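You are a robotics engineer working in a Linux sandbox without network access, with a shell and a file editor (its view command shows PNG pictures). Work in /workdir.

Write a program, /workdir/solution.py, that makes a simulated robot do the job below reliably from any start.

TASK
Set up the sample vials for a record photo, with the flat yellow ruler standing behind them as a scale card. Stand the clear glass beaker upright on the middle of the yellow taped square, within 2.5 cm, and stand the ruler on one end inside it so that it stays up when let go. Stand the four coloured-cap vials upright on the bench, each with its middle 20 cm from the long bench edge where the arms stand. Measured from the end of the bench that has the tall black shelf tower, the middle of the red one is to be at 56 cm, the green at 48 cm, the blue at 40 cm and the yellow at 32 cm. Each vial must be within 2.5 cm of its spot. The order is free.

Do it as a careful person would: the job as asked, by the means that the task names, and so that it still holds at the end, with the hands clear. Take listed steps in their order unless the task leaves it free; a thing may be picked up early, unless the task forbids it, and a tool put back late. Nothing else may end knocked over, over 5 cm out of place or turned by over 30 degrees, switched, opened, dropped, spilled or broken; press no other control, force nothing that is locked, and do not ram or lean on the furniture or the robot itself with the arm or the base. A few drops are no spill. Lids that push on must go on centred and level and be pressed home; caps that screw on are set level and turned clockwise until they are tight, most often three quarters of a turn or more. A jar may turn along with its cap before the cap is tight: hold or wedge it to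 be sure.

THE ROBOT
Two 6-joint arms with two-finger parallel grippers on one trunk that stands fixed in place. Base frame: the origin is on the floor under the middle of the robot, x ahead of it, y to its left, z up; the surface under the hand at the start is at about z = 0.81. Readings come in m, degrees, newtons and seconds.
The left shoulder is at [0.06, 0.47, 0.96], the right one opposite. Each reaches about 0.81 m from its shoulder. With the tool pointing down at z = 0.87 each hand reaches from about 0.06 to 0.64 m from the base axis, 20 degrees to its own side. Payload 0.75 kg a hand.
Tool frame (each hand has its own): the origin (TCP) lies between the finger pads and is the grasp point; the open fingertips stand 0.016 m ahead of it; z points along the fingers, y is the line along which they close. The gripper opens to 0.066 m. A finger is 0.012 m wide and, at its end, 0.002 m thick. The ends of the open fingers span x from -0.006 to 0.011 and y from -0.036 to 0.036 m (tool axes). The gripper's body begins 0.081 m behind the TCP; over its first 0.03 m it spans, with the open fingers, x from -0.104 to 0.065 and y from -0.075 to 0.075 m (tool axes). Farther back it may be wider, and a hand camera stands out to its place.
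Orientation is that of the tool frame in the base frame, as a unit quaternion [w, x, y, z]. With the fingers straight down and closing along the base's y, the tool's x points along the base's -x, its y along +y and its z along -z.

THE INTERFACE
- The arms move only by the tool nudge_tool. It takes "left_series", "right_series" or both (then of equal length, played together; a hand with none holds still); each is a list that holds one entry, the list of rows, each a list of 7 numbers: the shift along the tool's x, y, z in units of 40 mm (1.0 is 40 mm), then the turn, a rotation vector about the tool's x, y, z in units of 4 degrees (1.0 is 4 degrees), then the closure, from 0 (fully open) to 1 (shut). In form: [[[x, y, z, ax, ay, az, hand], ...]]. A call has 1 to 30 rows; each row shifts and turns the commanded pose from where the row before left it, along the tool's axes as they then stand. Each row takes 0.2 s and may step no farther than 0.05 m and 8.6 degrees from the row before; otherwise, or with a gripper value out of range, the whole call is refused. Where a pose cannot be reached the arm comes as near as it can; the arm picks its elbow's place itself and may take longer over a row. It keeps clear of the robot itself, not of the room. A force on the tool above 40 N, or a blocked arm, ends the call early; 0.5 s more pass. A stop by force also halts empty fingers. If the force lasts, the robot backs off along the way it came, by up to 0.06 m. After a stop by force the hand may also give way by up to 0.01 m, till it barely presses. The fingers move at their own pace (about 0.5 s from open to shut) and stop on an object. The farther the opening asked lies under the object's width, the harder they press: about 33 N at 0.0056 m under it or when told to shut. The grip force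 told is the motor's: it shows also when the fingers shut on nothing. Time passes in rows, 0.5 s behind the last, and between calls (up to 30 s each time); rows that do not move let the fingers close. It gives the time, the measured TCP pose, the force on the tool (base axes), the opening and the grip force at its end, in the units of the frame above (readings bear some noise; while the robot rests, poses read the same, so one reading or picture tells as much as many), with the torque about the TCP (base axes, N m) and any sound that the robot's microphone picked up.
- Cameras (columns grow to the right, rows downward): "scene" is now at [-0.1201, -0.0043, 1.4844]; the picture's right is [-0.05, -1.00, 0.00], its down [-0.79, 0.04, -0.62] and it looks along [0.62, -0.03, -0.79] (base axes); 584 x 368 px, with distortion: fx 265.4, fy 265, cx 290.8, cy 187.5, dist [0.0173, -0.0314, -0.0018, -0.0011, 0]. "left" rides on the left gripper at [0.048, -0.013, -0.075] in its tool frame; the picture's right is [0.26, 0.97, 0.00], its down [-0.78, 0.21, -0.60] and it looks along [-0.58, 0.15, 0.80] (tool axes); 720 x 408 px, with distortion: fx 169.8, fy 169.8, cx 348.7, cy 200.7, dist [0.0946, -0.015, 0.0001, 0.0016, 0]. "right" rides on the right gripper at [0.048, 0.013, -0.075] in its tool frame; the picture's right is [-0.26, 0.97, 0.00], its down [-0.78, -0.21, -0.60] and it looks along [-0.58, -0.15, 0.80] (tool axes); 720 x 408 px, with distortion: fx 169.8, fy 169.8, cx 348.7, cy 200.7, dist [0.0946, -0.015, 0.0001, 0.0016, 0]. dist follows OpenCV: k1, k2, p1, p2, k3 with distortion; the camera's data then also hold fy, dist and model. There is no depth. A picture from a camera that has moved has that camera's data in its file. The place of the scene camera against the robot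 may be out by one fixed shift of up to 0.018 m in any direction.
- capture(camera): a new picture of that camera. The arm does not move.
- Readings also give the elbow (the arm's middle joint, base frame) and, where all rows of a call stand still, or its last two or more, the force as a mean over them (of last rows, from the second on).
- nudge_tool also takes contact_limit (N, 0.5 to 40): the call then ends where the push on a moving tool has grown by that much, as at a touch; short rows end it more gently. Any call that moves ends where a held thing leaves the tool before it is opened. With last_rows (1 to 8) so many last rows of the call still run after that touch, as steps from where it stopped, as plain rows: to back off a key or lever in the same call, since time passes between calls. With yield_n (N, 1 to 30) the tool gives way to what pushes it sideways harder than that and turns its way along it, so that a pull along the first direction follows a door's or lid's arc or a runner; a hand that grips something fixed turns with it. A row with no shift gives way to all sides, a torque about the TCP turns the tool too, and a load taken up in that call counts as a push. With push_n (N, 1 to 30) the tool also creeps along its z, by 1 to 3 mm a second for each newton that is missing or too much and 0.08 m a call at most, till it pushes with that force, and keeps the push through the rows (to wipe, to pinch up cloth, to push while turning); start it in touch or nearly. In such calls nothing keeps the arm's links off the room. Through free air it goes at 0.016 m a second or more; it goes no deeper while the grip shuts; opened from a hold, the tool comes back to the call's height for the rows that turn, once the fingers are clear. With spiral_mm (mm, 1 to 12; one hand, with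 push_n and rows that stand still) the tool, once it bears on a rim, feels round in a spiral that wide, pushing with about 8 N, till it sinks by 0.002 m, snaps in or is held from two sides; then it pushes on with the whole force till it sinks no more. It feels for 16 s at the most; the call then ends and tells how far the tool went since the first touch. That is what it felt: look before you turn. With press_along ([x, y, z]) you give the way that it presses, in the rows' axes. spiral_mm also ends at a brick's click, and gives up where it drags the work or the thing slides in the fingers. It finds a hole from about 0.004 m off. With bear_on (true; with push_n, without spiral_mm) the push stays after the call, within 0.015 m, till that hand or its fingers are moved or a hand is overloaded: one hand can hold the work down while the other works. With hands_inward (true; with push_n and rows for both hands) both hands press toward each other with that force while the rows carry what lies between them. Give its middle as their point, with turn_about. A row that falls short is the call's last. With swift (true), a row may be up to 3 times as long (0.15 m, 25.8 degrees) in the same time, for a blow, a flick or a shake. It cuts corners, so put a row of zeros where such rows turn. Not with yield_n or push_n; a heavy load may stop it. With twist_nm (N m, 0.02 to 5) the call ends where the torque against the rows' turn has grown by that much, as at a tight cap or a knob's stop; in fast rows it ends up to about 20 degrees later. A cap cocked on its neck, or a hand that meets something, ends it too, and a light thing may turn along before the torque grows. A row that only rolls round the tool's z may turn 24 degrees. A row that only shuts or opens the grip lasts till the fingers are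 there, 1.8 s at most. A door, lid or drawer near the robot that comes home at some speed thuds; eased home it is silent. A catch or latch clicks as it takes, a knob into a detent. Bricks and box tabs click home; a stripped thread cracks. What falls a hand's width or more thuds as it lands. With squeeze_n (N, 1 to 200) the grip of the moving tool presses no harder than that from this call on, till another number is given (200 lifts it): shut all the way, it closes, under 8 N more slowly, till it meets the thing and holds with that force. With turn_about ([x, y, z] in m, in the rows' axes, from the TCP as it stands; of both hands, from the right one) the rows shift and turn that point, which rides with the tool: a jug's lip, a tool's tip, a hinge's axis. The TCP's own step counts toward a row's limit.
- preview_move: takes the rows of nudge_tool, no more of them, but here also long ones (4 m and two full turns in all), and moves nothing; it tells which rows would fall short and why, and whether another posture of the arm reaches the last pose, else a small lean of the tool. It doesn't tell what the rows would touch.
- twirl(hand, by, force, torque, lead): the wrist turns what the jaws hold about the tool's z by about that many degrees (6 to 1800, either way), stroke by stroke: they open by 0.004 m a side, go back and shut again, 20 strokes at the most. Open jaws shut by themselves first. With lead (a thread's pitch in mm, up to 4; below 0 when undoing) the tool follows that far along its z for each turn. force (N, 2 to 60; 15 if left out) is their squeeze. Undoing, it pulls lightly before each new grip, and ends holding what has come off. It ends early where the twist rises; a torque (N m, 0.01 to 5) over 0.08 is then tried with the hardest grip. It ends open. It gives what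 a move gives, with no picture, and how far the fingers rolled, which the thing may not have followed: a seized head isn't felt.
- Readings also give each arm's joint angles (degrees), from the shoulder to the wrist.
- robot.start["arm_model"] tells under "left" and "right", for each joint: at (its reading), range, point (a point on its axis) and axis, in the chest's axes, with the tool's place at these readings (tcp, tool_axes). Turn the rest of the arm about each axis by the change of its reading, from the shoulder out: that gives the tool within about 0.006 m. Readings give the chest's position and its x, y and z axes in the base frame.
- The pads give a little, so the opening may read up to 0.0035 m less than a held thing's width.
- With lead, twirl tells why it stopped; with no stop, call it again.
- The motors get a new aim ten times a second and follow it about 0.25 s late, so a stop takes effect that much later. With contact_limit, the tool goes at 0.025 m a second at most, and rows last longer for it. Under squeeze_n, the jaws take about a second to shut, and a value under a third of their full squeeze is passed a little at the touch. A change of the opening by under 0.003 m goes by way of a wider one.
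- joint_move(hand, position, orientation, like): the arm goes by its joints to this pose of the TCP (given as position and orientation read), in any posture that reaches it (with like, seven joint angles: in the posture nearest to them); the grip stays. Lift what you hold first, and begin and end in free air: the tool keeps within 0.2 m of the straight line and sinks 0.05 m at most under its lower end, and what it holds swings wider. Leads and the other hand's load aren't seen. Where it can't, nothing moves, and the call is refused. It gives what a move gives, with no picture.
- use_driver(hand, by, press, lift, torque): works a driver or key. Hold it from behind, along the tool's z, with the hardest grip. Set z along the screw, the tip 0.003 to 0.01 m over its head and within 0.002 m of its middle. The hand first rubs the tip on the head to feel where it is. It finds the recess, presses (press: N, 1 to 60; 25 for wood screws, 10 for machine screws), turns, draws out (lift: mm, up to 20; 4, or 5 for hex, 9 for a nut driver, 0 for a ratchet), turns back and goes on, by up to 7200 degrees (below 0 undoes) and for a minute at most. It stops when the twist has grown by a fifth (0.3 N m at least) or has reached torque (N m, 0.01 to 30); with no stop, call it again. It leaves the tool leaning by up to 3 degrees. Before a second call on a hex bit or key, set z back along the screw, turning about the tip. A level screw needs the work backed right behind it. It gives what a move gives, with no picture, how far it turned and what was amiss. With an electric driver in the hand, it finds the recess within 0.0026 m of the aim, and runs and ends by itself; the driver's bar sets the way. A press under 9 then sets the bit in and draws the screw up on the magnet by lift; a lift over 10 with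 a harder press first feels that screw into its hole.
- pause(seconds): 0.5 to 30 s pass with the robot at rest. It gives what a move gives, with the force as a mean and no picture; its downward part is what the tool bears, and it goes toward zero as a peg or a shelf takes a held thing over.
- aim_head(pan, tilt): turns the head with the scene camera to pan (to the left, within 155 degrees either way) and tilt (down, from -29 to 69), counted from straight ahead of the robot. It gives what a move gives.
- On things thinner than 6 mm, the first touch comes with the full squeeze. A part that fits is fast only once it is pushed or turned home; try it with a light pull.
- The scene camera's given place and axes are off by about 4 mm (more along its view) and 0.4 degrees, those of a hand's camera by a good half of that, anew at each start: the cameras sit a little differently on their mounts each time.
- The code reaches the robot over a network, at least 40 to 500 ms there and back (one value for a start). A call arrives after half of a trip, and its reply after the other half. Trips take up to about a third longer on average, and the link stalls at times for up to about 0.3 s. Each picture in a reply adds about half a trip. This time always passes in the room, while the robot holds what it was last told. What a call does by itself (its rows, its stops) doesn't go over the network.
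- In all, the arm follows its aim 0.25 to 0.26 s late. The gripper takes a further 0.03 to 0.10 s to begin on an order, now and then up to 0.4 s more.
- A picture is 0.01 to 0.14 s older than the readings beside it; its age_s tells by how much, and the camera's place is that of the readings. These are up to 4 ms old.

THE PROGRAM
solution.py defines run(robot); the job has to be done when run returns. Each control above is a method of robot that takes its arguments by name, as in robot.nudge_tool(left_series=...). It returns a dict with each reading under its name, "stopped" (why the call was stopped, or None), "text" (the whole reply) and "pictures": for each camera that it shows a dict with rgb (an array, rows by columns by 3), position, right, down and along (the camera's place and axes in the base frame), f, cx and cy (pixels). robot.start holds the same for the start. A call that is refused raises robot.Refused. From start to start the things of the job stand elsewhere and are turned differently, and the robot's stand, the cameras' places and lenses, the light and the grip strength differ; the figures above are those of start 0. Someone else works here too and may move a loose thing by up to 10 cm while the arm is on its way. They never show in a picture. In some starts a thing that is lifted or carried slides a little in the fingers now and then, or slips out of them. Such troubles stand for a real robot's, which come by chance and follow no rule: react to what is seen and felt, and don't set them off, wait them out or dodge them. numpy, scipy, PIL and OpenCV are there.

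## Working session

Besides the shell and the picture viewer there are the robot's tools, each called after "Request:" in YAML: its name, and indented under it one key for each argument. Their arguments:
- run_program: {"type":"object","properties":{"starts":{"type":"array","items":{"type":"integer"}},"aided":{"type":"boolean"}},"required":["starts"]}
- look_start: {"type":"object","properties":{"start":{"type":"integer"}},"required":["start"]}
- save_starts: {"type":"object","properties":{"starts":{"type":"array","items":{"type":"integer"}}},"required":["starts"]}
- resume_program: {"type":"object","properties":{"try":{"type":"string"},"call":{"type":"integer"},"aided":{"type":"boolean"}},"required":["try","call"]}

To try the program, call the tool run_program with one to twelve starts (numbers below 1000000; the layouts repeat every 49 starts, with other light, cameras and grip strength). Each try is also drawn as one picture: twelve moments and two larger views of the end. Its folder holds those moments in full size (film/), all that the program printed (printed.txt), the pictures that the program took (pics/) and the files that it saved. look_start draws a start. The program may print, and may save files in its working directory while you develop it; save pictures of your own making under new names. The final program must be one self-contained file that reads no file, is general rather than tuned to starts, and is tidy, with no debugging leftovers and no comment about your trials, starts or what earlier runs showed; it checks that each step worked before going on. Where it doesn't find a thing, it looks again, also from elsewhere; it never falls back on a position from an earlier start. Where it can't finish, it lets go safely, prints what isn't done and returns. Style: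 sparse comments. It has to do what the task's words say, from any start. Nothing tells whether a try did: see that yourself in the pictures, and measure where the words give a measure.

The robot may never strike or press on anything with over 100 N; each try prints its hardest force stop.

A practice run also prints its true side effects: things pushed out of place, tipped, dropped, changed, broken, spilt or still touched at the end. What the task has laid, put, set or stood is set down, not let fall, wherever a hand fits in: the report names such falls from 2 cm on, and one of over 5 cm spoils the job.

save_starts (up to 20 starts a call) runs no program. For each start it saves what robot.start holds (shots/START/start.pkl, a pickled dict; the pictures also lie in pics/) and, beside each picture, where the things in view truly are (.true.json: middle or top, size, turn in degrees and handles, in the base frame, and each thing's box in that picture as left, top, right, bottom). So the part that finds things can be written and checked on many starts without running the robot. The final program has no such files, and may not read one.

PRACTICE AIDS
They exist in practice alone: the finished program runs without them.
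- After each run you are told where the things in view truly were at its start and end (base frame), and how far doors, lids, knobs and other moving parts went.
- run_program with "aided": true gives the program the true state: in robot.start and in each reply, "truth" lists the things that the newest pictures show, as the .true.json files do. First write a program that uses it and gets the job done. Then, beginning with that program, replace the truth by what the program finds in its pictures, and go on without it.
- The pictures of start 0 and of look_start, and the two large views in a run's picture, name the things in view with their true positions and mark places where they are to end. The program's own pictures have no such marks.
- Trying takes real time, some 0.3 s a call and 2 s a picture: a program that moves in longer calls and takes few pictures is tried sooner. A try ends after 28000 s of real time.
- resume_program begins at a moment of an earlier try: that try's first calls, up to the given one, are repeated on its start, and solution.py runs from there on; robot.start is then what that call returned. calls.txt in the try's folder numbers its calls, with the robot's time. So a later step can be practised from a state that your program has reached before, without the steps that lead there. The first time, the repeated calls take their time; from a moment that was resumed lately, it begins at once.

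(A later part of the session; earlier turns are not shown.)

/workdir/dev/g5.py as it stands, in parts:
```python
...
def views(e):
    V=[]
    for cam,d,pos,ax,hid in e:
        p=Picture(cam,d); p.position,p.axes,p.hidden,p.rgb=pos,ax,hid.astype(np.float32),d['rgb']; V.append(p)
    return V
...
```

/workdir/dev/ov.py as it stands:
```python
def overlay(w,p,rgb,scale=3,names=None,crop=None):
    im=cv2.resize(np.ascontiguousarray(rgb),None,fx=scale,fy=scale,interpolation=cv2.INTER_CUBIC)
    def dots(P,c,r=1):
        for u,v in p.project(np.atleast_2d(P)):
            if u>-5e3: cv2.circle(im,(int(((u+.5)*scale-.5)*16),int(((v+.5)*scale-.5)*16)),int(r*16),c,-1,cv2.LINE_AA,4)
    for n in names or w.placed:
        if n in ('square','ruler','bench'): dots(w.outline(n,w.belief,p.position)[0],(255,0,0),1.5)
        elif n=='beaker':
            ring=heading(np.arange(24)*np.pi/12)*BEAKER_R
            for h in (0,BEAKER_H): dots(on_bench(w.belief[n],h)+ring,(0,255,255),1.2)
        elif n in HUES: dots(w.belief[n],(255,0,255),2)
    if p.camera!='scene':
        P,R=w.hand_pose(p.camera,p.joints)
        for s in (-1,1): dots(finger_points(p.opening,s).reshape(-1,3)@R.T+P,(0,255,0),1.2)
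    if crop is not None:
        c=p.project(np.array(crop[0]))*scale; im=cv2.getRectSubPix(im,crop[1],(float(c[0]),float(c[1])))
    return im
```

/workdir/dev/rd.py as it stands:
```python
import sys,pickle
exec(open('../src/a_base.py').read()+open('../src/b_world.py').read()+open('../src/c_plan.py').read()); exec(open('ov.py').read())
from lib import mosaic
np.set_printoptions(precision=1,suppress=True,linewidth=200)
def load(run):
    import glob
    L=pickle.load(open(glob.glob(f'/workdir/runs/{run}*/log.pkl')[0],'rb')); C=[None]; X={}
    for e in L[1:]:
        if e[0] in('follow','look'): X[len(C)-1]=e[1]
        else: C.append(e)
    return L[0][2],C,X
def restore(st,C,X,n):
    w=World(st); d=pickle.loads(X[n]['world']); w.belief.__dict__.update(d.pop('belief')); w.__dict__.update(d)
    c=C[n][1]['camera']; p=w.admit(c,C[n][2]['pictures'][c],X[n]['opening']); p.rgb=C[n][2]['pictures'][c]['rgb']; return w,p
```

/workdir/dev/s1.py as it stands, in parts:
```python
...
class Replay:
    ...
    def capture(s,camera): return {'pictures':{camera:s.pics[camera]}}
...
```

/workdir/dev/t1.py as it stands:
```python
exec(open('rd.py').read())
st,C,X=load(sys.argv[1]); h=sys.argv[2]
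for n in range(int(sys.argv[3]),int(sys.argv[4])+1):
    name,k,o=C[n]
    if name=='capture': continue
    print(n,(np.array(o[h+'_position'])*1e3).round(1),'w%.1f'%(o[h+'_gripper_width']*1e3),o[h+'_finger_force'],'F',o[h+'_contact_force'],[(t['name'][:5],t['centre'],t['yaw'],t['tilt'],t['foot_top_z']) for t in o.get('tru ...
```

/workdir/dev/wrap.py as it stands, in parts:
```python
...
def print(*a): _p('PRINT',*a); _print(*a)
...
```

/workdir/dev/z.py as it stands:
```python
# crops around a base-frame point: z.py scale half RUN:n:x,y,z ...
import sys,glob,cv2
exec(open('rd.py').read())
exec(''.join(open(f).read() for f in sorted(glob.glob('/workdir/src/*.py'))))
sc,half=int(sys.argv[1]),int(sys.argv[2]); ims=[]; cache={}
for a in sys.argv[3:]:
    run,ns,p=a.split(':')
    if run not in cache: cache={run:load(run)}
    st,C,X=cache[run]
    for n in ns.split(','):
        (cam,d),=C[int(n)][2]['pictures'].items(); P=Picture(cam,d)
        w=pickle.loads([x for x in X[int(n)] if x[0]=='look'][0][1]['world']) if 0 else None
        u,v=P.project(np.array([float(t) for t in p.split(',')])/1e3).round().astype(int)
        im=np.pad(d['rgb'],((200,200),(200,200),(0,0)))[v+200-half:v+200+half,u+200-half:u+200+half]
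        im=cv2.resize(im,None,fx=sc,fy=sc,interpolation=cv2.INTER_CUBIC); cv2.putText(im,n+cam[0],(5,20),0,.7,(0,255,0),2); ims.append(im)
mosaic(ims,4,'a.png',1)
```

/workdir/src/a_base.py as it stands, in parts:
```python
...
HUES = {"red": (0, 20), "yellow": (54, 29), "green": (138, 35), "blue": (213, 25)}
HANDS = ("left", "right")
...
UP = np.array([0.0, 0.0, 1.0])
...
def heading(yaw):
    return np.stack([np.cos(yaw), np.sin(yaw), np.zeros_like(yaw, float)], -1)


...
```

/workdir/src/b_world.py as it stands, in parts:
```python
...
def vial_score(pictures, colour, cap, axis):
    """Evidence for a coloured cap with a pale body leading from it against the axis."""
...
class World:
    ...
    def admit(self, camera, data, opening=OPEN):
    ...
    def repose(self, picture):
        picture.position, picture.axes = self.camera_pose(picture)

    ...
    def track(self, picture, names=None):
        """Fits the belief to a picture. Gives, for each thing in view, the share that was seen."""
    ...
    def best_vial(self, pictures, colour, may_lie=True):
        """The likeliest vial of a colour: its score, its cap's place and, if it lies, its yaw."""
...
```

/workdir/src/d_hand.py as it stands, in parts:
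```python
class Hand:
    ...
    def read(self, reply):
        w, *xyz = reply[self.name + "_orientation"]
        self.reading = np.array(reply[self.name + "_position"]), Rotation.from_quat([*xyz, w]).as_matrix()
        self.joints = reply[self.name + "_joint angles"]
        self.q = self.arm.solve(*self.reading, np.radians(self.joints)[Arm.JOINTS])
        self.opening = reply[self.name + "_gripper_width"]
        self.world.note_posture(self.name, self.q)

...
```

View /workdir/view/a.png

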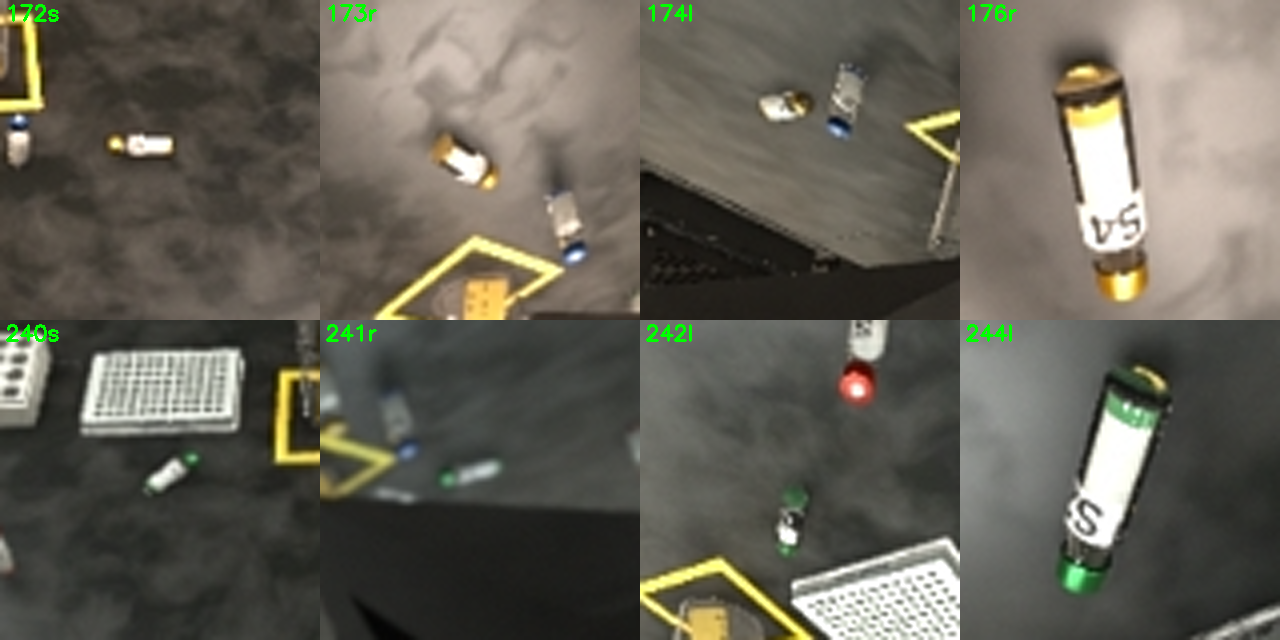

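```bash
cd /workdir/dev; grep -n -E 'DROP|PLAN ru' ../runs/017_start58/trace.txt; awk '/PLAN ru/{c++} c>=1&&c<=2' ../runs/017_start58/trace.txt | grep -v 'see ' | cut -c1-170 | grep -E 'jaws|STOP|DROP|PRINT|PLAN| T ' ; echo; awk '/PLAN ye/{c++} c==1' ../runs/017_start60/trace.txt | grep -v 'see ' | cut -c1-170 | head -30; grep -E 'SURVEY|PLAN' ../runs/017_start63/trace.txt | tail -n +27 | head -12 | cut -c1-200
```

```text
45:DROP beaker 8 12
101:PLAN ru:r c3.4 t8 y15 r515 ins24/21
142:PLAN ru:r c3.4 t8 y10 r516 ins24/21
184:PLAN ru:l c6.1 t12 y-61 r525 ins-24/26
279:DROP yellow 9 12
320:DROP green 10 12
PLAN ru:r c3.4 t8 y15 r515 ins24/21
      T 
  #58 r jaws 0.056 -> 56.1 0.0 [341.9 -20.5 920.1]
      T 
      T 
  #65 r jaws 0.0 -> 32.8 32.6 [343.6  -9.9 831. ]
   STOP time_s: 164.8
PRINT ruler: the right arm was stopped: stopped in row 6 (right hand): the held thing left the tool; the commanded pose is now the measured one
  #68 r jaws 0.056 -> 56.2 0.1 [346.2  -5.9 907. ]
  #72 r jaws 0.066 -> 66.2 0.1 [ 300.3 -410.9 1069.1]
      T 
      T 
      T 
PLAN ru:r c3.4 t8 y10 r516 ins24/21
      T 
  #78 r jaws 0.056 -> 55.9 0.1 [333.2 -13.5 913.7]
      T 
      T 
  #86 r jaws 0.0 -> 32.8 32.7 [335.5  -2.9 830. ]
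   STOP time_s: 218.8
PRINT ruler: the right arm was stopped: stopped in row 24 (right hand): the held thing left the tool; the commanded pose is now the measured one
  #89 r jaws 0.056 -> 55.4 0.1 [ 443.3  -49.5 1043.1]
  #93 r jaws 0.066 -> 65.9 0.1 [ 299.3 -408.8 1069.4]
      T 
      T 
      T 

PLAN ye:r c0.0 t20 y0 r373 y0 r358
  #141 r to [ 468. -388.  933.] err [-0.6 -1.1  0.8] rot 0.2 F [-4. -1. -2.] w 66.1 (0.03,)
      T ruler[ 593 -158  952]t118
  #143 r jaws 0.04 -> 40.1 0.0 [ 467.3 -389.   935. ]
  #144 r to [ 485. -385.  903.] err [-1.4  0.5  1. ] rot 0.3 F [-8. -1. -6.] w 40.1 (0.015,)
      T ruler[ 593 -158  952]t118
  #146 r to [ 486. -385.  893.] err [0.7 0.8 0.3] rot 0.1 F [ 3.  1. -2.] w 40.1 (0.008, 0.7)
  #147 r to [ 486. -385.  848.] err [-0.3  1.2 -1.1] rot 0.1 F [-1. -0. -3.] w 40.1 (0.008,)
      T ruler[ 593 -158  952]t118
  #149 r jaws 0.0 -> 13.3 32.7 [ 485.5 -382.9  847.6]
  #150 r to [ 486. -383.  873.] err [0.7 0.1 0.9] rot 0.2 F [ 1. -0. -1.] w 13.3 (0.008,)
      T ruler[ 593 -158  952]t118  vial[ 487 -377  859]t0
  #152 r to [ 467. -345.  873.] err [ 1.2 -0.6  0.1] rot 0.3 F [ 1. -0. -3.] w 13.3 (0.015,)
DROP yellow 3 8
  #153 r jaws 0.027299999999999998 -> 27.2 0.0 [ 468.1 -345.7  873.4]
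  #154 r jaws 0.0 -> 11.7 32.8 [ 468.3 -345.7  873.6]
  #155 r to [ 434. -282.  873.] err [-0.3 -0.  -0.2] rot 0.1 F [-6. -4.  1.] w 11.7 (0.015,)
      T ruler[ 593 -158  952]t118  vial[ 434 -277  833]t2
  #157 r to [ 434. -282.  863.] err [4.4 2.2 9.6] rot 1.7 F [-2. -2.  8.] w 11.7 (0.008, 0.7)
  #158 r to [ 434. -282.  863.] err [3.8 1.5 9. ] rot 1.4 F [-5. -2.  9.] w 11.7 (0.008, 0.7)
  #159 r to [ 434. -282.  863.] err [3.6 1.6 8.7] rot 1.3 F [-5. -3. 12.] w 11.7 (0.008, 0.7)
  #160 r to [ 434. -282.  863.] err [3.8 1.6 8.6] rot 1.5 F [-2. -1. 13.] w 11.7 (0.008, 0.7)
   STOP time_s: 325.2
left_position: [0.2994, 0.4106, 1.0707]
left_orientation: [0.334, 0.357, 0.862, -0.132]
left_contact_force: [0.0, 0.4, 0.1]
left_ft_torque: [-0.01, -0.02, 0.02]
left_gripper_width: 0.0662
left_finger_force: 0.1
left_joint angles: [-13.2, -41.1, 0.0, 132.3, 37.5, 67.9, -66.3]
PLAN ye:r c5.5 t20 y50 r459 y-140 r528
SURVEY t=616 bea[543. -18.] ben[ 228. -450.] blu[437. -50.] gre[438.  26.] red[439. 105.] rul[588.   2. 951.] squ[543. -21.] yel[ 441. -124.]L ruler [ 22.9 -61.1  -0.5] benchyaw -1.1
PLAN ye:r c5.5 t20 y50 r463 y-140 r528
SURVEY t=642 bea[543. -18.] ben[ 228. -450.] blu[437. -50.] gre[438.  26.] red[440. 105.] rul[588.   2. 951.] squ[543. -21.] yel[ 439. -123.]L ruler [ 22.9 -61.   -0.6] benchyaw -1.1
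PLAN NONE
SURVEY t=656 bea[542. -17.] ben[ 228. -450.] blu[437. -50.] gre[438.  26.] red[440. 105.] rul[598.   3. 947.] squ[543. -21.] yel[ 439. -123.]L ruler [ 20.2 -55.9   1.4] benchyaw -1.1
PLAN NONE
SURVEY t=681 bea[544. -17.] ben[ 228. -450.] blu[ 440. -148.]L gre[438.  26.] red[440. 105.] rul[589.   2. 951.] squ[543. -21.] yel[ 437. -166.]L ruler [ 22.5 -60.5  -2.2] benchyaw -1.1
PLAN bl:r c6.7 t46 y49 r425 y119 r504
SURVEY t=720 bea[542. -18.] ben[ 228. -450.] blu[437. -51.] gre[438.  26.] red[440. 105.] rul[588.   2. 951.] squ[543. -21.] yel[ 440. -127.]L ruler [ 22.7 -60.8  -0.1] benchyaw -1.1
PLAN NONE
SURVEY t=734 bea[542. -18.] ben[ 228. -450.] blu[438. -51.] gre[439.  26.] red[440. 105.] rul[598.   3. 948.] squ[543. -21.] yel[ 442. -124.]L ruler [ 20.1 -55.9   1.3] benchyaw -1.1
```

```bash
cd /workdir/dev; python3 t1.py 017_start58 right 60 68 ruler | cut -c1-200; echo; python3 t1.py 017_start58 right 81 89 ruler | cut -c1-200; echo;  python3 t1.py 017_start58 left 100 115 ruler | cut -c1-200; cat t4.py; python3 t4.py 016; python3 t4.py 017
```

```text
61 [341.2  -7.4 872.4] w56.1 0.0 F [-5.9, -9.5, -4.3] [('ruler', [0.341, -0.008, 0.811], -107.0, 0, [0.81, 0.813])]
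62 [342.   -7.7 838.8] w56.1 0.1 F [-6.7, -8.5, -3.7] [('ruler', [0.341, -0.008, 0.811], -107.0, 0, [0.81, 0.813])]
64 [343.2  -6.8 829.9] w55.9 0.3 F [-1.8, -7.1, 7.5] [('ruler', [0.341, -0.008, 0.811], -107.0, 0, [0.81, 0.813])]
65 [342.8  -5.7 831.8] w32.8 32.6 F [-1.1, -0.6, -0.2] [('ruler', [0.343, -0.008, 0.813], -107.0, 0, [0.812, 0.815])]
66 [343.7  -3.6 858.8] w32.8 33.6 F [8.8, 13.5, 0.5] [('ruler', [0.344, -0.006, 0.84], -107.0, 0, [0.838, 0.842])]
67 [343.8  -1.3 908.1] w0.0 0.0 F [3.6, 5.5, 5.3] [('ruler', [0.333, -0.001, 0.811], -110.0, 0, [0.81, 0.813])]
68 [344.   -1.2 908.2] w56.2 0.1 F [1.4, 1.8, -4.6] [('ruler', [0.333, -0.001, 0.811], -110.0, 0, [0.81, 0.813])]

81 [333.3  -0.4 872.1] w55.9 0.1 F [-5.2, -9.4, -3.6] [('ruler', [0.333, -0.001, 0.811], -110.0, 0, [0.81, 0.813])]
82 [334.6   0.9 839.2] w55.9 0.1 F [8.2, 9.3, 1.3] [('ruler', [0.333, -0.001, 0.811], -110.0, 0, [0.81, 0.813])]
84 [333.7  -0.9 837.2] w55.9 0.2 F [-5.4, -9.0, -2.0] [('ruler', [0.333, -0.001, 0.811], -110.0, 0, [0.81, 0.813])]
85 [334.1   0.2 829.8] w55.5 0.1 F [3.8, 6.2, 11.5] [('ruler', [0.333, -0.001, 0.811], -110.0, 0, [0.81, 0.813])]
86 [334.8   1.2 830.4] w32.8 32.7 F [1.2, -0.3, 0.5] [('ruler', [0.334, -0.002, 0.812], -110.0, 0, [0.81, 0.813])]
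87 [334.    2.1 853.9] w32.8 33.1 F [4.8, 8.4, -1.8] [('ruler', [0.334, -0.001, 0.835], -110.0, 0, [0.833, 0.837])]
88 [ 450.6  -57.8 1030.9] w0.0 25.9 F [3.5, 8.4, -1.0] [('ruler', [0.474, 0.128, 0.811], -100.0, 0, [0.81, 0.813])]
89 [ 449.7  -57.8 1037.8] w55.4 0.1 F [5.6, 7.8, -5.0] [('ruler', [0.474, 0.128, 0.811], -100.0, 0, [0.81, 0.813])]

100 [474.3 132.4 878.4] w55.9 0.0 F [-3.4, 1.6, -4.9] [('ruler', [0.474, 0.128, 0.811], -100.0, 0, [0.81, 0.813])]
102 [475.8 132.3 870.6] w55.9 0.0 F [-2.2, 0.2, -3.7] [('ruler', [0.474, 0.128, 0.811], -100.0, 0, [0.81, 0.813])]
103 [476.  132.1 840.5] w55.9 0.1 F [0.2, 0.4, -2.0] [('ruler', [0.474, 0.128, 0.811], -100.0, 0, [0.81, 0.813])]
105 [475.6 132.3 838.1] w55.9 0.1 F [-9.0, 6.2, -3.3] [('ruler', [0.474, 0.128, 0.811], -100.0, 0, [0.81, 0.813])]
106 [477.3 131.3 829.2] w55.2 0.1 F [-0.5, 1.6, 4.6] [('ruler', [0.474, 0.128, 0.811], -100.0, 0, [0.81, 0.813])]
107 [477.3 130.7 829.9] w32.9 33.0 F [-3.1, 1.9, 0.3] [('ruler', [0.476, 0.127, 0.812], -100.0, 0, [0.81, 0.814])]
108 [478.5 130.2 857. ] w32.9 32.4 F [4.4, -3.4, -1.5] [('ruler', [0.478, 0.127, 0.839], -100.0, 0, [0.838, 0.841])]
109 [ 401.4   55.  1045.1] w32.9 32.8 F [15.1, -20.3, 6.7] [('ruler', [0.405, 0.051, 1.031], -23.0, 8, [1.008, 1.055])]
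110 [ 507.1   32.1 1086. ] w32.9 32.6 F [-1.6, 1.2, -1.8] [('ruler', [0.514, 0.015, 1.088], -19.0, 79, [0.934, 1.241])]
113 [ 571.5    1.3 1078.4] w32.9 32.6 F [3.1, -4.2, -0.4] [('ruler', [0.578, -0.016, 1.079], -25.0, 78, [0.926, 1.232])]
import glob,re,sys
for d in sorted(glob.glob('/workdir/runs/0[1-9][0-9]*')):
    if int(d.split('/')[-1][:3])<int(sys.argv[1]): continue
    L=open(d+'/trace.txt').read().split('\n')
    for i,l in enumerate(L):
        if l.startswith('PLAN ru'):
            out=[]
            for m in L[i+1:]:
                if m.startswith(('PLAN','SURVEY')): break
                if '(0.005, 0.0)' in m: out.append('td%.0f'%float(re.search(r'err \[(.*?)\]',m)[1].split()[2]))
                if 'jaws 0.0 ' in m: out.append('grip '+' '.join(m.split()[5:7])+' z'+m.split()[-1].strip(']'))
                if m.startswith('PRINT'): out.append(m[13:45])
                t=re.search(r'T ruler\[.*?\]t(\d+)',m)
                if t and (not out or out[-1]!='t'+t[1]): out.append('t'+t[1])
            print(d.split('/')[-1],l.split()[1],l.split()[3],' '.join(out))
016_start12 ru:l t0 td5 grip 32.9 29.8 z825.5 t77 t78 td6 t62
016_start13 ru:l t4 td5 grip 32.9 31.9 z826.6 t78 td6 t61
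016_start14 ru:l t8 td12 grip 33.1 24.0 z832.4 t77 td4 t61
016_start49 ru:r t8 td11 grip 33.0 25.9 z831.9 t78 td8 t61
016_start50 ru:l t8 td10 grip 32.7 33.1 z831.6 t78 td11 t61
016_start52 ru:r t12 td4 grip 32.7 26.0 z825.5 t78 t79 t78 td8 t61
016_start54 ru:l t0 td6 grip 33.0 24.3 z825.7 t78 t77 td6 t61
016_start8 ru:l t4 td5 grip 33.0 32.3 z825.5 t77 t76 td7 t61
017_start51 ru:l t4 td7 grip 32.7 32.3 z827.1 grip 0.0 26.0 z956.4 it is not in the hand as it was
017_start51 ru:l t4 td7 grip 32.8 31.8 z827.1 t77 t78 td7 t61
017_start53 ru:r t4 td10 grip 32.8 32.8 z830.4 grip 0.1 25.9 z1057.6 t177 it is not in the hand as it was t177
017_start53 ru:r t20 t177 it is not where it was t177
017_start53 ru:r t20 t177 td7 grip 32.9 33.5 z828.7 t177 t176 td10 t180
017_start53 ru:r t4 t180 td9 grip 32.8 33.0 z829.7 t102 td6 t120
017_start55 ru:l t4 td9 grip 32.8 32.2 z grip 0.5 19.6 z1062.5 it is not in the hand as it was
017_start55 ru:l t20 td9 grip 32.7 32.3 z830.5 t0 t1 td8
017_start55 ru:l t4 td9 grip 32.8 32.3 z829.5 t77 t78 td7 t61
017_start56 ru:l t8 td10 grip 32.9 21.5 z831.4 grip 0.0 15.7 z1020.1 it is not in the hand as it was
017_start56 ru:l t8 td10 grip 32.8 21.8 z830.9 t77 td9 t61
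017_start58 ru:r t8 td9 grip 32.8 32.6 z the right arm was stopped: stopp
017_start58 ru:r t8 td9 grip 32.8 32.7 z the right arm was stopped: stopp
017_start58 ru:l t12 td7 grip 32.9 33.0 z828.1 t79 t78 td10 t61
017_start60 ru:r t0 td8 grip 32.7 31.7 z grip 0.0 25.1 z t177 it is not in the hand as it was t177
017_start60 ru:r t12 t177 td4 grip 32.7 32.8 z825.9 t100 t103 td4 t118
017_start63 ru:r t8 it is not where it was
017_start63 ru:r t8 td4 grip 32.9 32.0 z824.5 grip 0.0 25.4 z976.3 it is not in the hand as it was
017_start63 ru:r t12 td4 grip 32.8 32.5 z826.7 t78 td4 t61
017_start65 ru:l t4 td10 grip 32.8 33.0 z831.3 grip 0.1 24.7 z988.2 it is not in the hand as it was
017_start65 ru:l t12 td11 grip 32.8 32.4 z831.9 t77 t78 td7 t61
017_start51 ru:l t4 td7 grip 32.7 32.3 z827.1 grip 0.0 26.0 z956.4 it is not in the hand as it was
017_start51 ru:l t4 td7 grip 32.8 31.8 z827.1 t77 t78 td7 t61
017_start53 ru:r t4 td10 grip 32.8 32.8 z830.4 grip 0.1 25.9 z1057.6 t177 it is not in the hand as it was t177
017_start53 ru:r t20 t177 it is not where it was t177
017_start53 ru:r t20 t177 td7 grip 32.9 33.5 z828.7 t177 t176 td10 t180
017_start53 ru:r t4 t180 td9 grip 32.8 33.0 z829.7 t102 td6 t120
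017_start55 ru:l t4 td9 grip 32.8 32.2 z grip 0.5 19.6 z1062.5 it is not in the hand as it was
017_start55 ru:l t20 td9 grip 32.7 32.3 z830.5 t0 t1 td8
017_start55 ru:l t4 td9 grip 32.8 32.3 z829.5 t77 t78 td7 t61
017_start56 ru:l t8 td10 grip 32.9 21.5 z831.4 grip 0.0 15.7 z1020.1 it is not in the hand as it was
017_start56 ru:l t8 td10 grip 32.8 21.8 z830.9 t77 td9 t61
017_start58 ru:r t8 td9 grip 32.8 32.6 z the right arm was stopped: stopp
017_start58 ru:r t8 td9 grip 32.8 32.7 z the right arm was stopped: stopp
017_start58 ru:l t12 td7 grip 32.9 33.0 z828.1 t79 t78 td10 t61
017_start60 ru:r t0 td8 grip 32.7 31.7 z grip 0.0 25.1 z t177 it is not in the hand as it was t177
017_start60 ru:r t12 t177 td4 grip 32.7 32.8 z825.9 t100 t103 td4 t118
017_start63 ru:r t8 it is not where it was
017_start63 ru:r t8 td4 grip 32.9 32.0 z824.5 grip 0.0 25.4 z976.3 it is not in the hand as it was
017_start63 ru:r t12 td4 grip 32.8 32.5 z826.7 t78 td4 t61
017_start65 ru:l t4 td10 grip 32.8 33.0 z831.3 grip 0.1 24.7 z988.2 it is not in the hand as it was
017_start65 ru:l t12 td11 grip 32.8 32.4 z831.9 t77 t78 td7 t61
```

```bash
cd /workdir/dev; cat > t7.py <<'E'
# per carry: height of the held thing relative to the TCP reading, per call
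exec(open('rd.py').read()); import glob,os
for pat in sys.argv[1:]:
  for d in sorted(glob.glob(f'/workdir/runs/{pat}*')):
    r=d.split('/')[-1]
    if not os.path.exists(d+'/log.pkl') or os.path.getsize(d+'/log.pkl')<1e5: continue
    L=pickle.load(open(d+'/log.pkl','rb')); C=[e for e in L[1:] if e[0] not in('follow','look')]; out=[]
    for h in HANDS:
        cur=None
        for n,(name,k,o) in enumerate(C,1):
            if name!='nudge_tool' or h+'_series' not in k: continue
            shut=k[h+'_series'][0][-1][-1]>.99
            if not shut:
                if cur and len(cur)>2: out.append((n,cur[0][0][-5:],[round(c[1]-cur[1][1]) for c in cur[2:]]))
                cur=None; continue
            p=np.array(o[h+'_position']); T=[t for t in o.get('truth') or [] if t['name'] in('sample vial','lab beaker','ruler')]
            if not T: continue
            t=min(T,key=lambda t:np.linalg.norm(t['centre']-p))
            if np.linalg.norm(t['centre']-p)<.09: cur=(cur or [])+[(t['name'],(t['centre'][2]-p[2])*1e3)]
    print(r,' '.join(f'{b}{c[:2]}' for a,b,c in sorted(out) if b!='ruler'))
E
python3 t7.py 014 016 017_start58
```

```text
014_start10 eaker[-2, -2]  vial[5, 6]  vial[0, 0]  vial[-1, -2]  vial[0, 0]
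014_start14 eaker[-2, -1] eaker[1, 2]  vial[-1, -1]  vial[0, 0]  vial[1, 0]  vial[0, 0]
014_start15 eaker[-6, -5]  vial[6, 5]  vial[0, 0]  vial[0, 0]  vial[0, -1]
014_start17 eaker[0, 0]  vial[-2, -1]  vial[0, 0]  vial[1, 1]  vial[1, 1]
014_start18 eaker[0, 0]  vial[2, 1]  vial[1, 1]  vial[-3, -3]  vial[-1, -1]
014_start19 eaker[-2, -2] eaker[-2, -2]  vial[-6, -6]  vial[-2, -2]  vial[0, 0]  vial[1, 0]
014_start9 eaker[0, 0]  vial[0, 0]  vial[-1, 0]  vial[-1, 0]  vial[0, 1]
016_start12 eaker[0, 0] eaker[0, -1]  vial[0, 1]  vial[-2, -1]  vial[0, 1]  vial[1, 0]
016_start13 eaker[1, -1]  vial[-2, -2]  vial[0, 0]  vial[0, -1]  vial[-1, -1]
016_start14 eaker[-3, -3]  vial[-1, -1]  vial[0, -1]  vial[0, 0]  vial[0, 0]
016_start49 eaker[-1, -1] eaker[1, 0]  vial[1, 1]  vial[0, -1]  vial[2, 2]  vial[0, 0]
016_start50 eaker[1, 1]  vial[-1, -1]  vial[1, 0]  vial[2, 1]  vial[0, 0]
016_start52 eaker[-2, -2]  vial[-2, -2]  vial[1, 0]  vial[-1, -2]  vial[-1, -1]
016_start54 eaker[-1, -1] eaker[-1, 0]  vial[2, 2]  vial[0, 1]  vial[1, 1]  vial[2, 2]
016_start8 eaker[-1, -1] eaker[1, 0]  vial[1, 1]  vial[1, 1]  vial[2, 2]  vial[2, 2]
017_start58 eaker[0] eaker[-1, -1]  vial[0, 0]  vial[0]  vial[2, 1]  vial[-1]  vial[2, 2]  vial[1, 0]
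```

```bash
cd /workdir/dev; cat > r1.py <<'E'
exec(open('rd.py').read())
st,C,X=load(sys.argv[1]); n0=int(sys.argv[2]); var=sys.argv[3]
K=[C[n][1] for n in range(n0+1,n0+4)]
h=list(K[0])[0]
for k in K: print(len(k[h][0]),np.round(np.array(k[h][0])[:3],3).tolist())
src=f'''
import numpy as np, cv2
K={K!r}; H={h!r}; h=H[:-7]; VAR={var!r}
def run(robot):
    def say(tag,o):
        t=[t for t in o.get('truth') or [] if t['name']=='ruler']
        print(tag,o['time_s'],np.round(np.array(o[h+'_position'])*1e3,1),o[h+'_gripper_width'],o[h+'_contact_force'],[(t['centre'],t['tilt'],t['foot_top_z']) for t in t],o['stopped'])
    rows=K[0][H][0]
    if 'keep' in VAR:
        say('shut',robot.nudge_tool(**{{H:[[[0]*6+r[6:] for r in rows]]}})); rows=[r[:6]+[1.0] for r in rows]
    say('shut',robot.nudge_tool(**{{H:[rows]}}))
    say('lift',robot.nudge_tool(**K[1]))
    cv2.imwrite('held.png',robot.capture(camera=h)['pictures'][h]['rgb'][...,::-1])
    for _ in range(3): say('wait',robot.nudge_tool(**{{H:[[[0]*6+[1.0]]*20]}}))
    say('go',robot.nudge_tool(**K[2]))
'''
open('../solution.py','w').write(src)
E
python3 r1.py 017_start58 64 plain
```

```text
8 [[-0.077, 0.003, -0.21, 0.005, -0.026, -0.095, 0.293], [0.0, 0.0, 0.0, 0.0, 0.0, 0.0, 0.434], [0.0, 0.0, 0.0, 0.0, 0.0, 0.0, 0.576]]
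9 [[-0.213, 0.032, -0.4, 0.049, -0.41, -0.093, 1.0], [-0.029, 0.018, -0.154, -0.012, -0.001, -0.018, 1.0], [-0.029, 0.018, -0.154, -0.011, -0.001, 0.023, 1.0]]
18 [[-0.21, 0.004, -0.392, 0.128, -0.446, -0.063, 1.0], [-0.08, 0.047, -0.418, -0.03, -0.003, -0.055, 1.0], [-0.08, 0.05, -0.418, -0.039, -0.005, -0.053, 1.0]]
```

Request:
resume_program:
  try: "017_start58"
  call: 64
  aided: true

```text
start 58: the program ran to its end; ended at 179 s after 7 calls; force stops 0; side effects: none; picture: runs/018_start58/film.png
truly, at the start (base frame, m): sample vial middle [0.412, 0.223, 0.833], turned -15.0 degrees; black bench top [0.588, 0.165, 0.81], turned -90.0 degrees; sample vial middle [0.464, 0.208, 0.833], turned -66.0 degrees; lab beaker middle [0.493, -0.164, 0.857], turned 84.0 degrees; yellow taped square top [0.542, -0.01, 0.81], turned -90.0 degrees; ruler middle [0.341, -0.008, 0.811], turned -107.0 degrees; sample vial middle [0.402, -0.254, 0.833], turned -3.0 degrees; sample vial middle [0.485, -0.276, 0.833], turned -23.0 degrees; microplate lid middle [0.571, 0.14, 0.823], turned -90.0 degrees; microplate middle [0.571, 0.14, 0.817], turned -90.0 degrees
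truly, at the end (base frame, m): sample vial middle [0.412, 0.223, 0.833], turned -15.0 degrees; black bench top [0.588, 0.165, 0.81], turned -90.0 degrees; sample vial middle [0.464, 0.208, 0.833], turned -66.0 degrees; lab beaker middle [0.546, -0.004, 0.857], turned 92.0 degrees; yellow taped square top [0.542, -0.01, 0.81], turned -90.0 degrees; ruler middle [0.348, -0.006, 0.811], turned -107.0 degrees; sample vial middle [0.402, -0.254, 0.833], turned -3.0 degrees; sample vial middle [0.485, -0.276, 0.833], turned -23.0 degrees; microplate lid middle [0.571, 0.14, 0.823], turned -90.0 degrees; microplate middle [0.571, 0.14, 0.817], turned -90.0 degrees; microplate middle [0.579, 0.485, 0.817], turned -88.0 degrees; vial rack middle [0.584, 0.31, 0.824], turned -90.0 degrees; twenty gram test weight middle [0.579, 0.626, 0.827], turned -90.0 degrees; fifty gram test weight middle [0.579, 0.657, 0.831], turned -90.0 degrees
truly, parts that move: front clamp jaw slides from -1 (shut) to 3 (open) mm: -1.1 at the start, -1.1 to -1.1 on the way, -1.1 at the end
shut 159.3 [343.2  -5.8 832. ] 0.0328 [-6.0, -9.4, -0.5] [([0.343, -0.009, 0.812], 0, [0.81, 0.813])] None
lift 162.0 [343.3  -4.6 859.4] 0.0328 [-3.5, -4.9, -3.3] [([0.344, -0.007, 0.839], 0, [0.837, 0.841])] None
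wait 167.5 [343.5  -3.9 860.2] 0.0328 [1.2, 0.3, -1.0] [([0.344, -0.007, 0.84], 0, [0.838, 0.842])] None
wait 172.4 [343.5  -3.8 860.4] 0.0328 [1.2, 0.5, -0.9] [([0.344, -0.007, 0.84], 0, [0.838, 0.843])] None
wait 177.3 [343.4  -3.7 860.6] 0.0328 [1.2, 1.9, -0.8] [([0.344, -0.007, 0.841], 0, [0.838, 0.843])] None
go 179.2 [ 3.447e+02 -5.000e-01  9.042e+02] 0.0003 [5.2, 5.3, 5.3] [([0.348, -0.006, 0.811], 0, [0.81, 0.813])] stopped in row 5 (right hand): the held thing left the tool; the commanded pose is now the measured one
```

```bash
cd /workdir/dev; python3 r1.py 017_start58 64 keep >/dev/null
```

```text
(no output)
```

Request:
resume_program:
  try: "017_start58"
  call: 64
  aided: true

```text
start 58: the program ran to its end; ended at 184 s after 8 calls; force stops 0; side effects: none; picture: runs/019_start58/film.png
truly, at the start (base frame, m): sample vial middle [0.412, 0.223, 0.833], turned -15.0 degrees; black bench top [0.588, 0.165, 0.81], turned -90.0 degrees; sample vial middle [0.464, 0.208, 0.833], turned -66.0 degrees; lab beaker middle [0.493, -0.164, 0.857], turned 84.0 degrees; yellow taped square top [0.542, -0.01, 0.81], turned -90.0 degrees; ruler middle [0.341, -0.008, 0.811], turned -107.0 degrees; sample vial middle [0.402, -0.254, 0.833], turned -3.0 degrees; sample vial middle [0.485, -0.276, 0.833], turned -23.0 degrees; microplate lid middle [0.571, 0.14, 0.823], turned -90.0 degrees; microplate middle [0.571, 0.14, 0.817], turned -90.0 degrees
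truly, at the end (base frame, m): sample vial middle [0.412, 0.223, 0.833], turned -15.0 degrees; black bench top [0.588, 0.165, 0.81], turned -90.0 degrees; sample vial middle [0.464, 0.208, 0.833], turned -66.0 degrees; lab beaker middle [0.546, -0.004, 0.857], turned 92.0 degrees; yellow taped square top [0.542, -0.01, 0.81], turned -90.0 degrees; ruler middle [0.404, -0.025, 0.811], turned -122.0 degrees; sample vial middle [0.402, -0.254, 0.833], turned -3.0 degrees; sample vial middle [0.485, -0.276, 0.833], turned -23.0 degrees; microplate lid middle [0.571, 0.14, 0.823], turned -90.0 degrees; microplate middle [0.571, 0.14, 0.817], turned -90.0 degrees; microplate middle [0.579, 0.485, 0.817], turned -88.0 degrees; vial rack middle [0.584, 0.31, 0.824], turned -90.0 degrees; twenty gram test weight middle [0.579, 0.626, 0.827], turned -90.0 degrees; fifty gram test weight middle [0.579, 0.657, 0.831], turned -90.0 degrees
shut 159.3 [343.7  -4.  830.3] 0.0329 [5.7, 6.5, 5.6] [([0.343, -0.008, 0.812], 0, [0.81, 0.813])] None
shut 161.8 [343.6  -5.7 831.3] 0.0329 [-6.0, -9.6, -2.7] [([0.343, -0.01, 0.813], 0, [0.81, 0.815])] None
lift 164.5 [342.3  -3.6 858.1] 0.0329 [10.2, 14.5, 0.6] [([0.342, -0.009, 0.839], 0, [0.837, 0.842])] None
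wait 170.0 [342.2  -4.3 857.8] 0.0329 [6.3, 10.3, -1.1] [([0.342, -0.009, 0.839], 0, [0.837, 0.841])] None
wait 174.9 [342.1  -4.6 857.8] 0.0329 [5.3, 7.1, -0.7] [([0.342, -0.009, 0.839], 0, [0.837, 0.841])] None
wait 179.8 [342.1  -4.7 858. ] 0.0329 [2.9, 4.8, 0.0] [([0.342, -0.009, 0.839], 0, [0.837, 0.842])] None
go 183.9 [393.7 -51.2 993.7] 0.0001 [-7.1, -9.9, -5.0] [([0.404, -0.025, 0.811], 180, [0.81, 0.813])] stopped in row 17 (right hand): the held thing left the tool; the commanded pose is now the measured one
```

```bash
cd /workdir; python3 -c "
import cv2,numpy as np
ims=[cv2.resize(cv2.imread(f'runs/{r}_start58/held.png')[150:290,250:450],None,fx=3,fy=3,interpolation=cv2.INTER_CUBIC) for r in ('018','019')]
cv2.imwrite('view/a.png',np.hstack(ims))"
```

```text
(no output)
```

View /workdir/view/a.png

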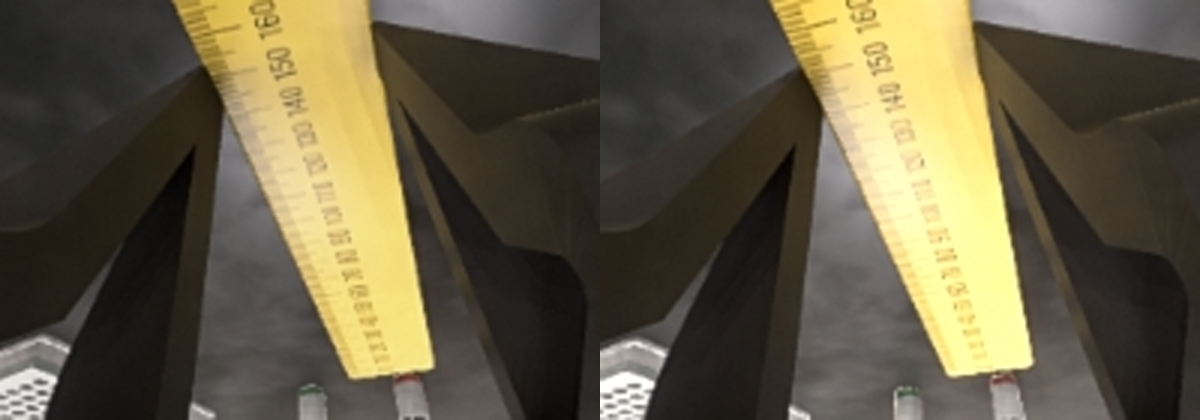

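```bash
cd /workdir/dev; python3 r1.py 017_start58 64 plain >/dev/null; python3 - <<'E'
s=open('../solution.py').read()
s=s[:s.index("    for _ in range(3)")]+'''
    for ax in (2,1,0):
        for amp in (.3,.6):
            rows=[]
            for k in range(12):
                r=[0]*6+[1.0]; r[ax]=-amp*(1 if k%2==0 else -1); rows.append(r)
            o=robot.nudge_tool(**{H:[rows]}); say(f'shake {ax} {amp}',o)
            if o['stopped']: return
'''
open('../solution.py','w').write(s)
E
```

```text
(no output)
```

Request:
resume_program:
  try: "017_start58"
  call: 64
  aided: true

```text
start 58: the program ran to its end; ended at 183 s after 9 calls; force stops 0; side effects: ruler is still touched; picture: runs/020_start58/film.png
truly, at the start (base frame, m): sample vial middle [0.412, 0.223, 0.833], turned -15.0 degrees; black bench top [0.588, 0.165, 0.81], turned -90.0 degrees; sample vial middle [0.464, 0.208, 0.833], turned -66.0 degrees; lab beaker middle [0.493, -0.164, 0.857], turned 84.0 degrees; yellow taped square top [0.542, -0.01, 0.81], turned -90.0 degrees; ruler middle [0.341, -0.008, 0.811], turned -107.0 degrees; sample vial middle [0.402, -0.254, 0.833], turned -3.0 degrees; sample vial middle [0.485, -0.276, 0.833], turned -23.0 degrees; microplate lid middle [0.571, 0.14, 0.823], turned -90.0 degrees; microplate middle [0.571, 0.14, 0.817], turned -90.0 degrees
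truly, at the end (base frame, m): sample vial middle [0.412, 0.223, 0.833], turned -15.0 degrees; black bench top [0.588, 0.165, 0.81], turned -90.0 degrees; sample vial middle [0.464, 0.208, 0.833], turned -66.0 degrees; lab beaker middle [0.546, -0.004, 0.857], turned 92.0 degrees; yellow taped square top [0.542, -0.01, 0.81], turned -90.0 degrees; ruler middle [0.342, -0.007, 0.827], turned -107.0 degrees; sample vial middle [0.402, -0.254, 0.833], turned -3.0 degrees; microplate lid middle [0.571, 0.14, 0.823], turned -90.0 degrees; microplate middle [0.571, 0.14, 0.817], turned -90.0 degrees; microplate middle [0.579, 0.485, 0.817], turned -88.0 degrees; vial rack middle [0.584, 0.31, 0.824], turned -90.0 degrees; twenty gram test weight middle [0.579, 0.626, 0.827], turned -90.0 degrees; fifty gram test weight middle [0.579, 0.657, 0.831], turned -90.0 degrees
shut 159.3 [343.2  -5.8 832. ] 0.0328 [-6.0, -9.4, -0.5] [([0.343, -0.009, 0.812], 0, [0.81, 0.813])] None
lift 162.0 [343.3  -4.6 859.4] 0.0328 [-3.5, -4.9, -3.3] [([0.344, -0.007, 0.839], 0, [0.837, 0.841])] None
shake 2 0.3 165.9 [342.8  -5.1 860.1] 0.0328 [0.1, -2.2, -0.2] [([0.344, -0.008, 0.84], 0, [0.838, 0.842])] None
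shake 2 0.6 169.2 [343.6  -4.1 862.8] 0.0328 [2.6, 2.0, 1.6] [([0.344, -0.007, 0.843], 0, [0.84, 0.845])] None
shake 1 0.3 172.5 [345.   -3.5 863.7] 0.0328 [7.7, 10.5, 3.0] [([0.346, -0.006, 0.843], 1, [0.84, 0.847])] None
shake 1 0.6 175.8 [344.7  -3.4 862.5] 0.0328 [8.5, 11.1, 2.2] [([0.345, -0.006, 0.842], 1, [0.839, 0.845])] None
shake 0 0.3 179.1 [343.   -2.8 856.9] 0.0328 [8.7, 15.2, 0.0] [([0.344, -0.006, 0.837], 0, [0.835, 0.838])] None
shake 0 0.6 182.4 [341.   -3.6 846.4] 0.0328 [13.5, 21.6, -4.8] [([0.342, -0.007, 0.826], 1, [0.822, 0.831])] None
```

```bash
cd /workdir/dev; grep -B9 'SURVEY t=681' ../runs/017_start63/trace.txt | cut -c1-150; cat > b2.py <<'E'
exec(open('rd.py').read())
st,C,X=load(sys.argv[1]); n=int(sys.argv[2])
m=min(k for k in X if k>n+2 and 'world' in X[k])
w,_=restore(st,C,X,n+2); views=[]
for k in (n,n+1,n+2):
    c=C[k][1]['camera']; views.append(w.admit(c,C[k][2]['pictures'][c]))
w.track(views[2])
for v in views: w.repose(v)
for c in HUES:
    s,cap,yaw=w.best_vial(views,c); print(c,'%.2f'%s,cap*1e3,yaw, '| believed',w.belief[c]*1e3,w.lying[c],['%.2f'%vial_score([v],c,w.belief[c],UP if w.lying[c] is None else heading(w.lying[c])) for v in views],['%.2f'%vial_score([v],c,cap,UP if yaw is None else heading(yaw)) for v in views])
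E
n=$(grep -B9 'SURVEY t=681' ../runs/017_start63/trace.txt | grep -m1 'see scene' | tr -dc '0-9 ' | awk '{print $1}'); python3 b2.py 017_start63 $n; python3 z.py 4 40 017_start63:$n,$((n+1)),$((n+2)):438,-100,825
```

```text
      T ruler[587  14 951]t61  vial[ 439 -134  817]t90
  #294 see scene sq1.0 ru1.0 be1.0 re1.0 ye1.0 gr1.0 bl1.0
      T ruler[587  14 951]t61  vial[ 439 -134  817]t90
  #295 see right sq0.9 ru1.0 be0.7 ye1.0
      T ruler[587  14 951]t61  vial[ 439 -134  817]t90
  #296 see left sq0.6 ru0.9 be0.6
  #294 see scene ru1.0
  #295 see right ru1.0
  #296 see left ru0.9
SURVEY t=681 bea[544. -17.] ben[ 228. -450.] blu[ 440. -148.]L gre[438.  26.] red[440. 105.] rul[589.   2. 951.] squ[543. -21.] yel[ 437. -166.]L rule
red 1.52 [437.1 104.6 854.5] None | believed [439.9 105.  853. ] None ['1.51', '0.00', '0.00'] ['1.52', '0.00', '0.00']
yellow 2.36 [ 436.9 -165.6  817.5] 4.71238898038469 | believed [ 439.  -123.2  818.6] 1.5707963267948966 ['1.47', '0.87', '0.00'] ['1.35', '1.21', '0.00']
green 1.08 [437.7  26.  854.5] None | believed [438.5  25.9 853.9] None ['1.08', '0.00', '0.00'] ['1.08', '0.00', '0.00']
blue 1.29 [ 440.  -147.6  817.5] 4.71238898038469 | believed [437.3 -50.5 854.4] None ['1.02', '0.00', '0.00'] ['1.08', '0.41', '0.00']
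```

View /workdir/view/a.png

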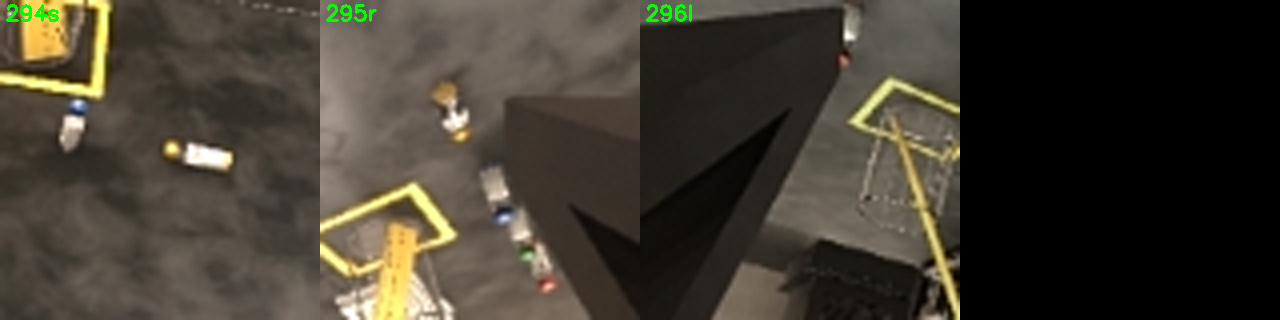

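```bash
cd /workdir/dev; cp -r ../src /tmp/src_before_021; cat > b3.py <<'E'
# replays the vial search on every survey of the given runs; compares with the truth
exec(open('rd.py').read()); import glob,os
tot=bad=0
for pat in sys.argv[1:]:
  for d in sorted(glob.glob(f'/workdir/runs/{pat}*')):
    r=d.split('/')[-1]; st,C,X=load(r); seen=set()
    for n in range(1,len(C)-2):
        if not all(C[n+k][0]=='capture' and C[n+k][1]['camera']==c for k,c in enumerate(('scene','right','left'))): continue
        T=[t for k in range(3) for t in C[n+k][2].get('truth') or [] if t['name']=='sample vial']
        if not any(t['tilt']>60 for t in T) and os.environ.get('ALL') is None: continue
        w,p=restore(st,C,X,n+2)
        if 'bench' not in w.placed: continue
        views=[w.admit(C[k][1]['camera'],C[k][2]['pictures'][C[k][1]['camera']]) for k in (n,n+1)]+[p]
        w.track(p)
        for v in views: w.repose(v)
        w.placed-=set(HUES); out=[]
        for c in HUES:
            s,cap,yaw=w.best_vial(views,c); tot+=1
            if cap is None: out.append(f'{c} none'); bad+=1; continue
            mid=cap-(0.0215*UP if yaw is None else 0.0185*heading(yaw)); t=min(T,key=lambda t:np.linalg.norm(t['centre']-mid))
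            e=np.linalg.norm(t['centre']-mid)*1e3; wrong=e>18 or (yaw is None)!=(t['tilt']<45) or s<.55; bad+=wrong
            if wrong or yaw is not None:
                flip=vial_score(views,c,cap-0.037*heading(yaw),-heading(yaw))-.2 if yaw is not None else 0
                out.append(f"{'**' if wrong else ''}{c[:2]} {s:.1f}/{flip:.1f} y{np.degrees(yaw or 0):.0f} e{e:.0f}")
        if out: print(r[4:],n,' | '.join(out))
print(tot,bad)
E
time python3 b3.py 017 > /tmp/b3_old.txt; awk '{k=$1; if(c[k]++<4 || /\*\*/) print}' /tmp/b3_old.txt | head -50
```

```text
start51 195 gr 2.1/-0.4 y315 e3
start51 205 gr 2.0/-0.6 y285 e7
start51 215 gr 2.2/-0.4 y315 e3
start51 238 gr 2.4/-0.3 y315 e3
start53 198 ye 2.3/0.9 y0 e6
start53 226 ye 2.5/-0.3 y165 e4
start58 207 gr 1.3/0.1 y315 e8
start58 217 gr 1.3/-0.4 y300 e8
start58 227 gr 1.2/0.2 y315 e7
start58 237 gr 1.5/0.0 y315 e7
start63 172 ye 2.9/0.3 y90 e9
start63 182 ye 3.0/0.5 y90 e10
start63 192 ye 2.9/0.8 y90 e10
start63 221 ye 2.9/0.5 y75 e8
start65 159 ye 2.5/1.2 y225 e6
start65 187 ye 2.8/1.1 y195 e5
start65 240 gr 3.0/0.4 y315 e8
start65 250 gr 3.2/0.4 y315 e8
244 0
real	1m58.628s
user	2m7.931s
sys	0m0.800s
```

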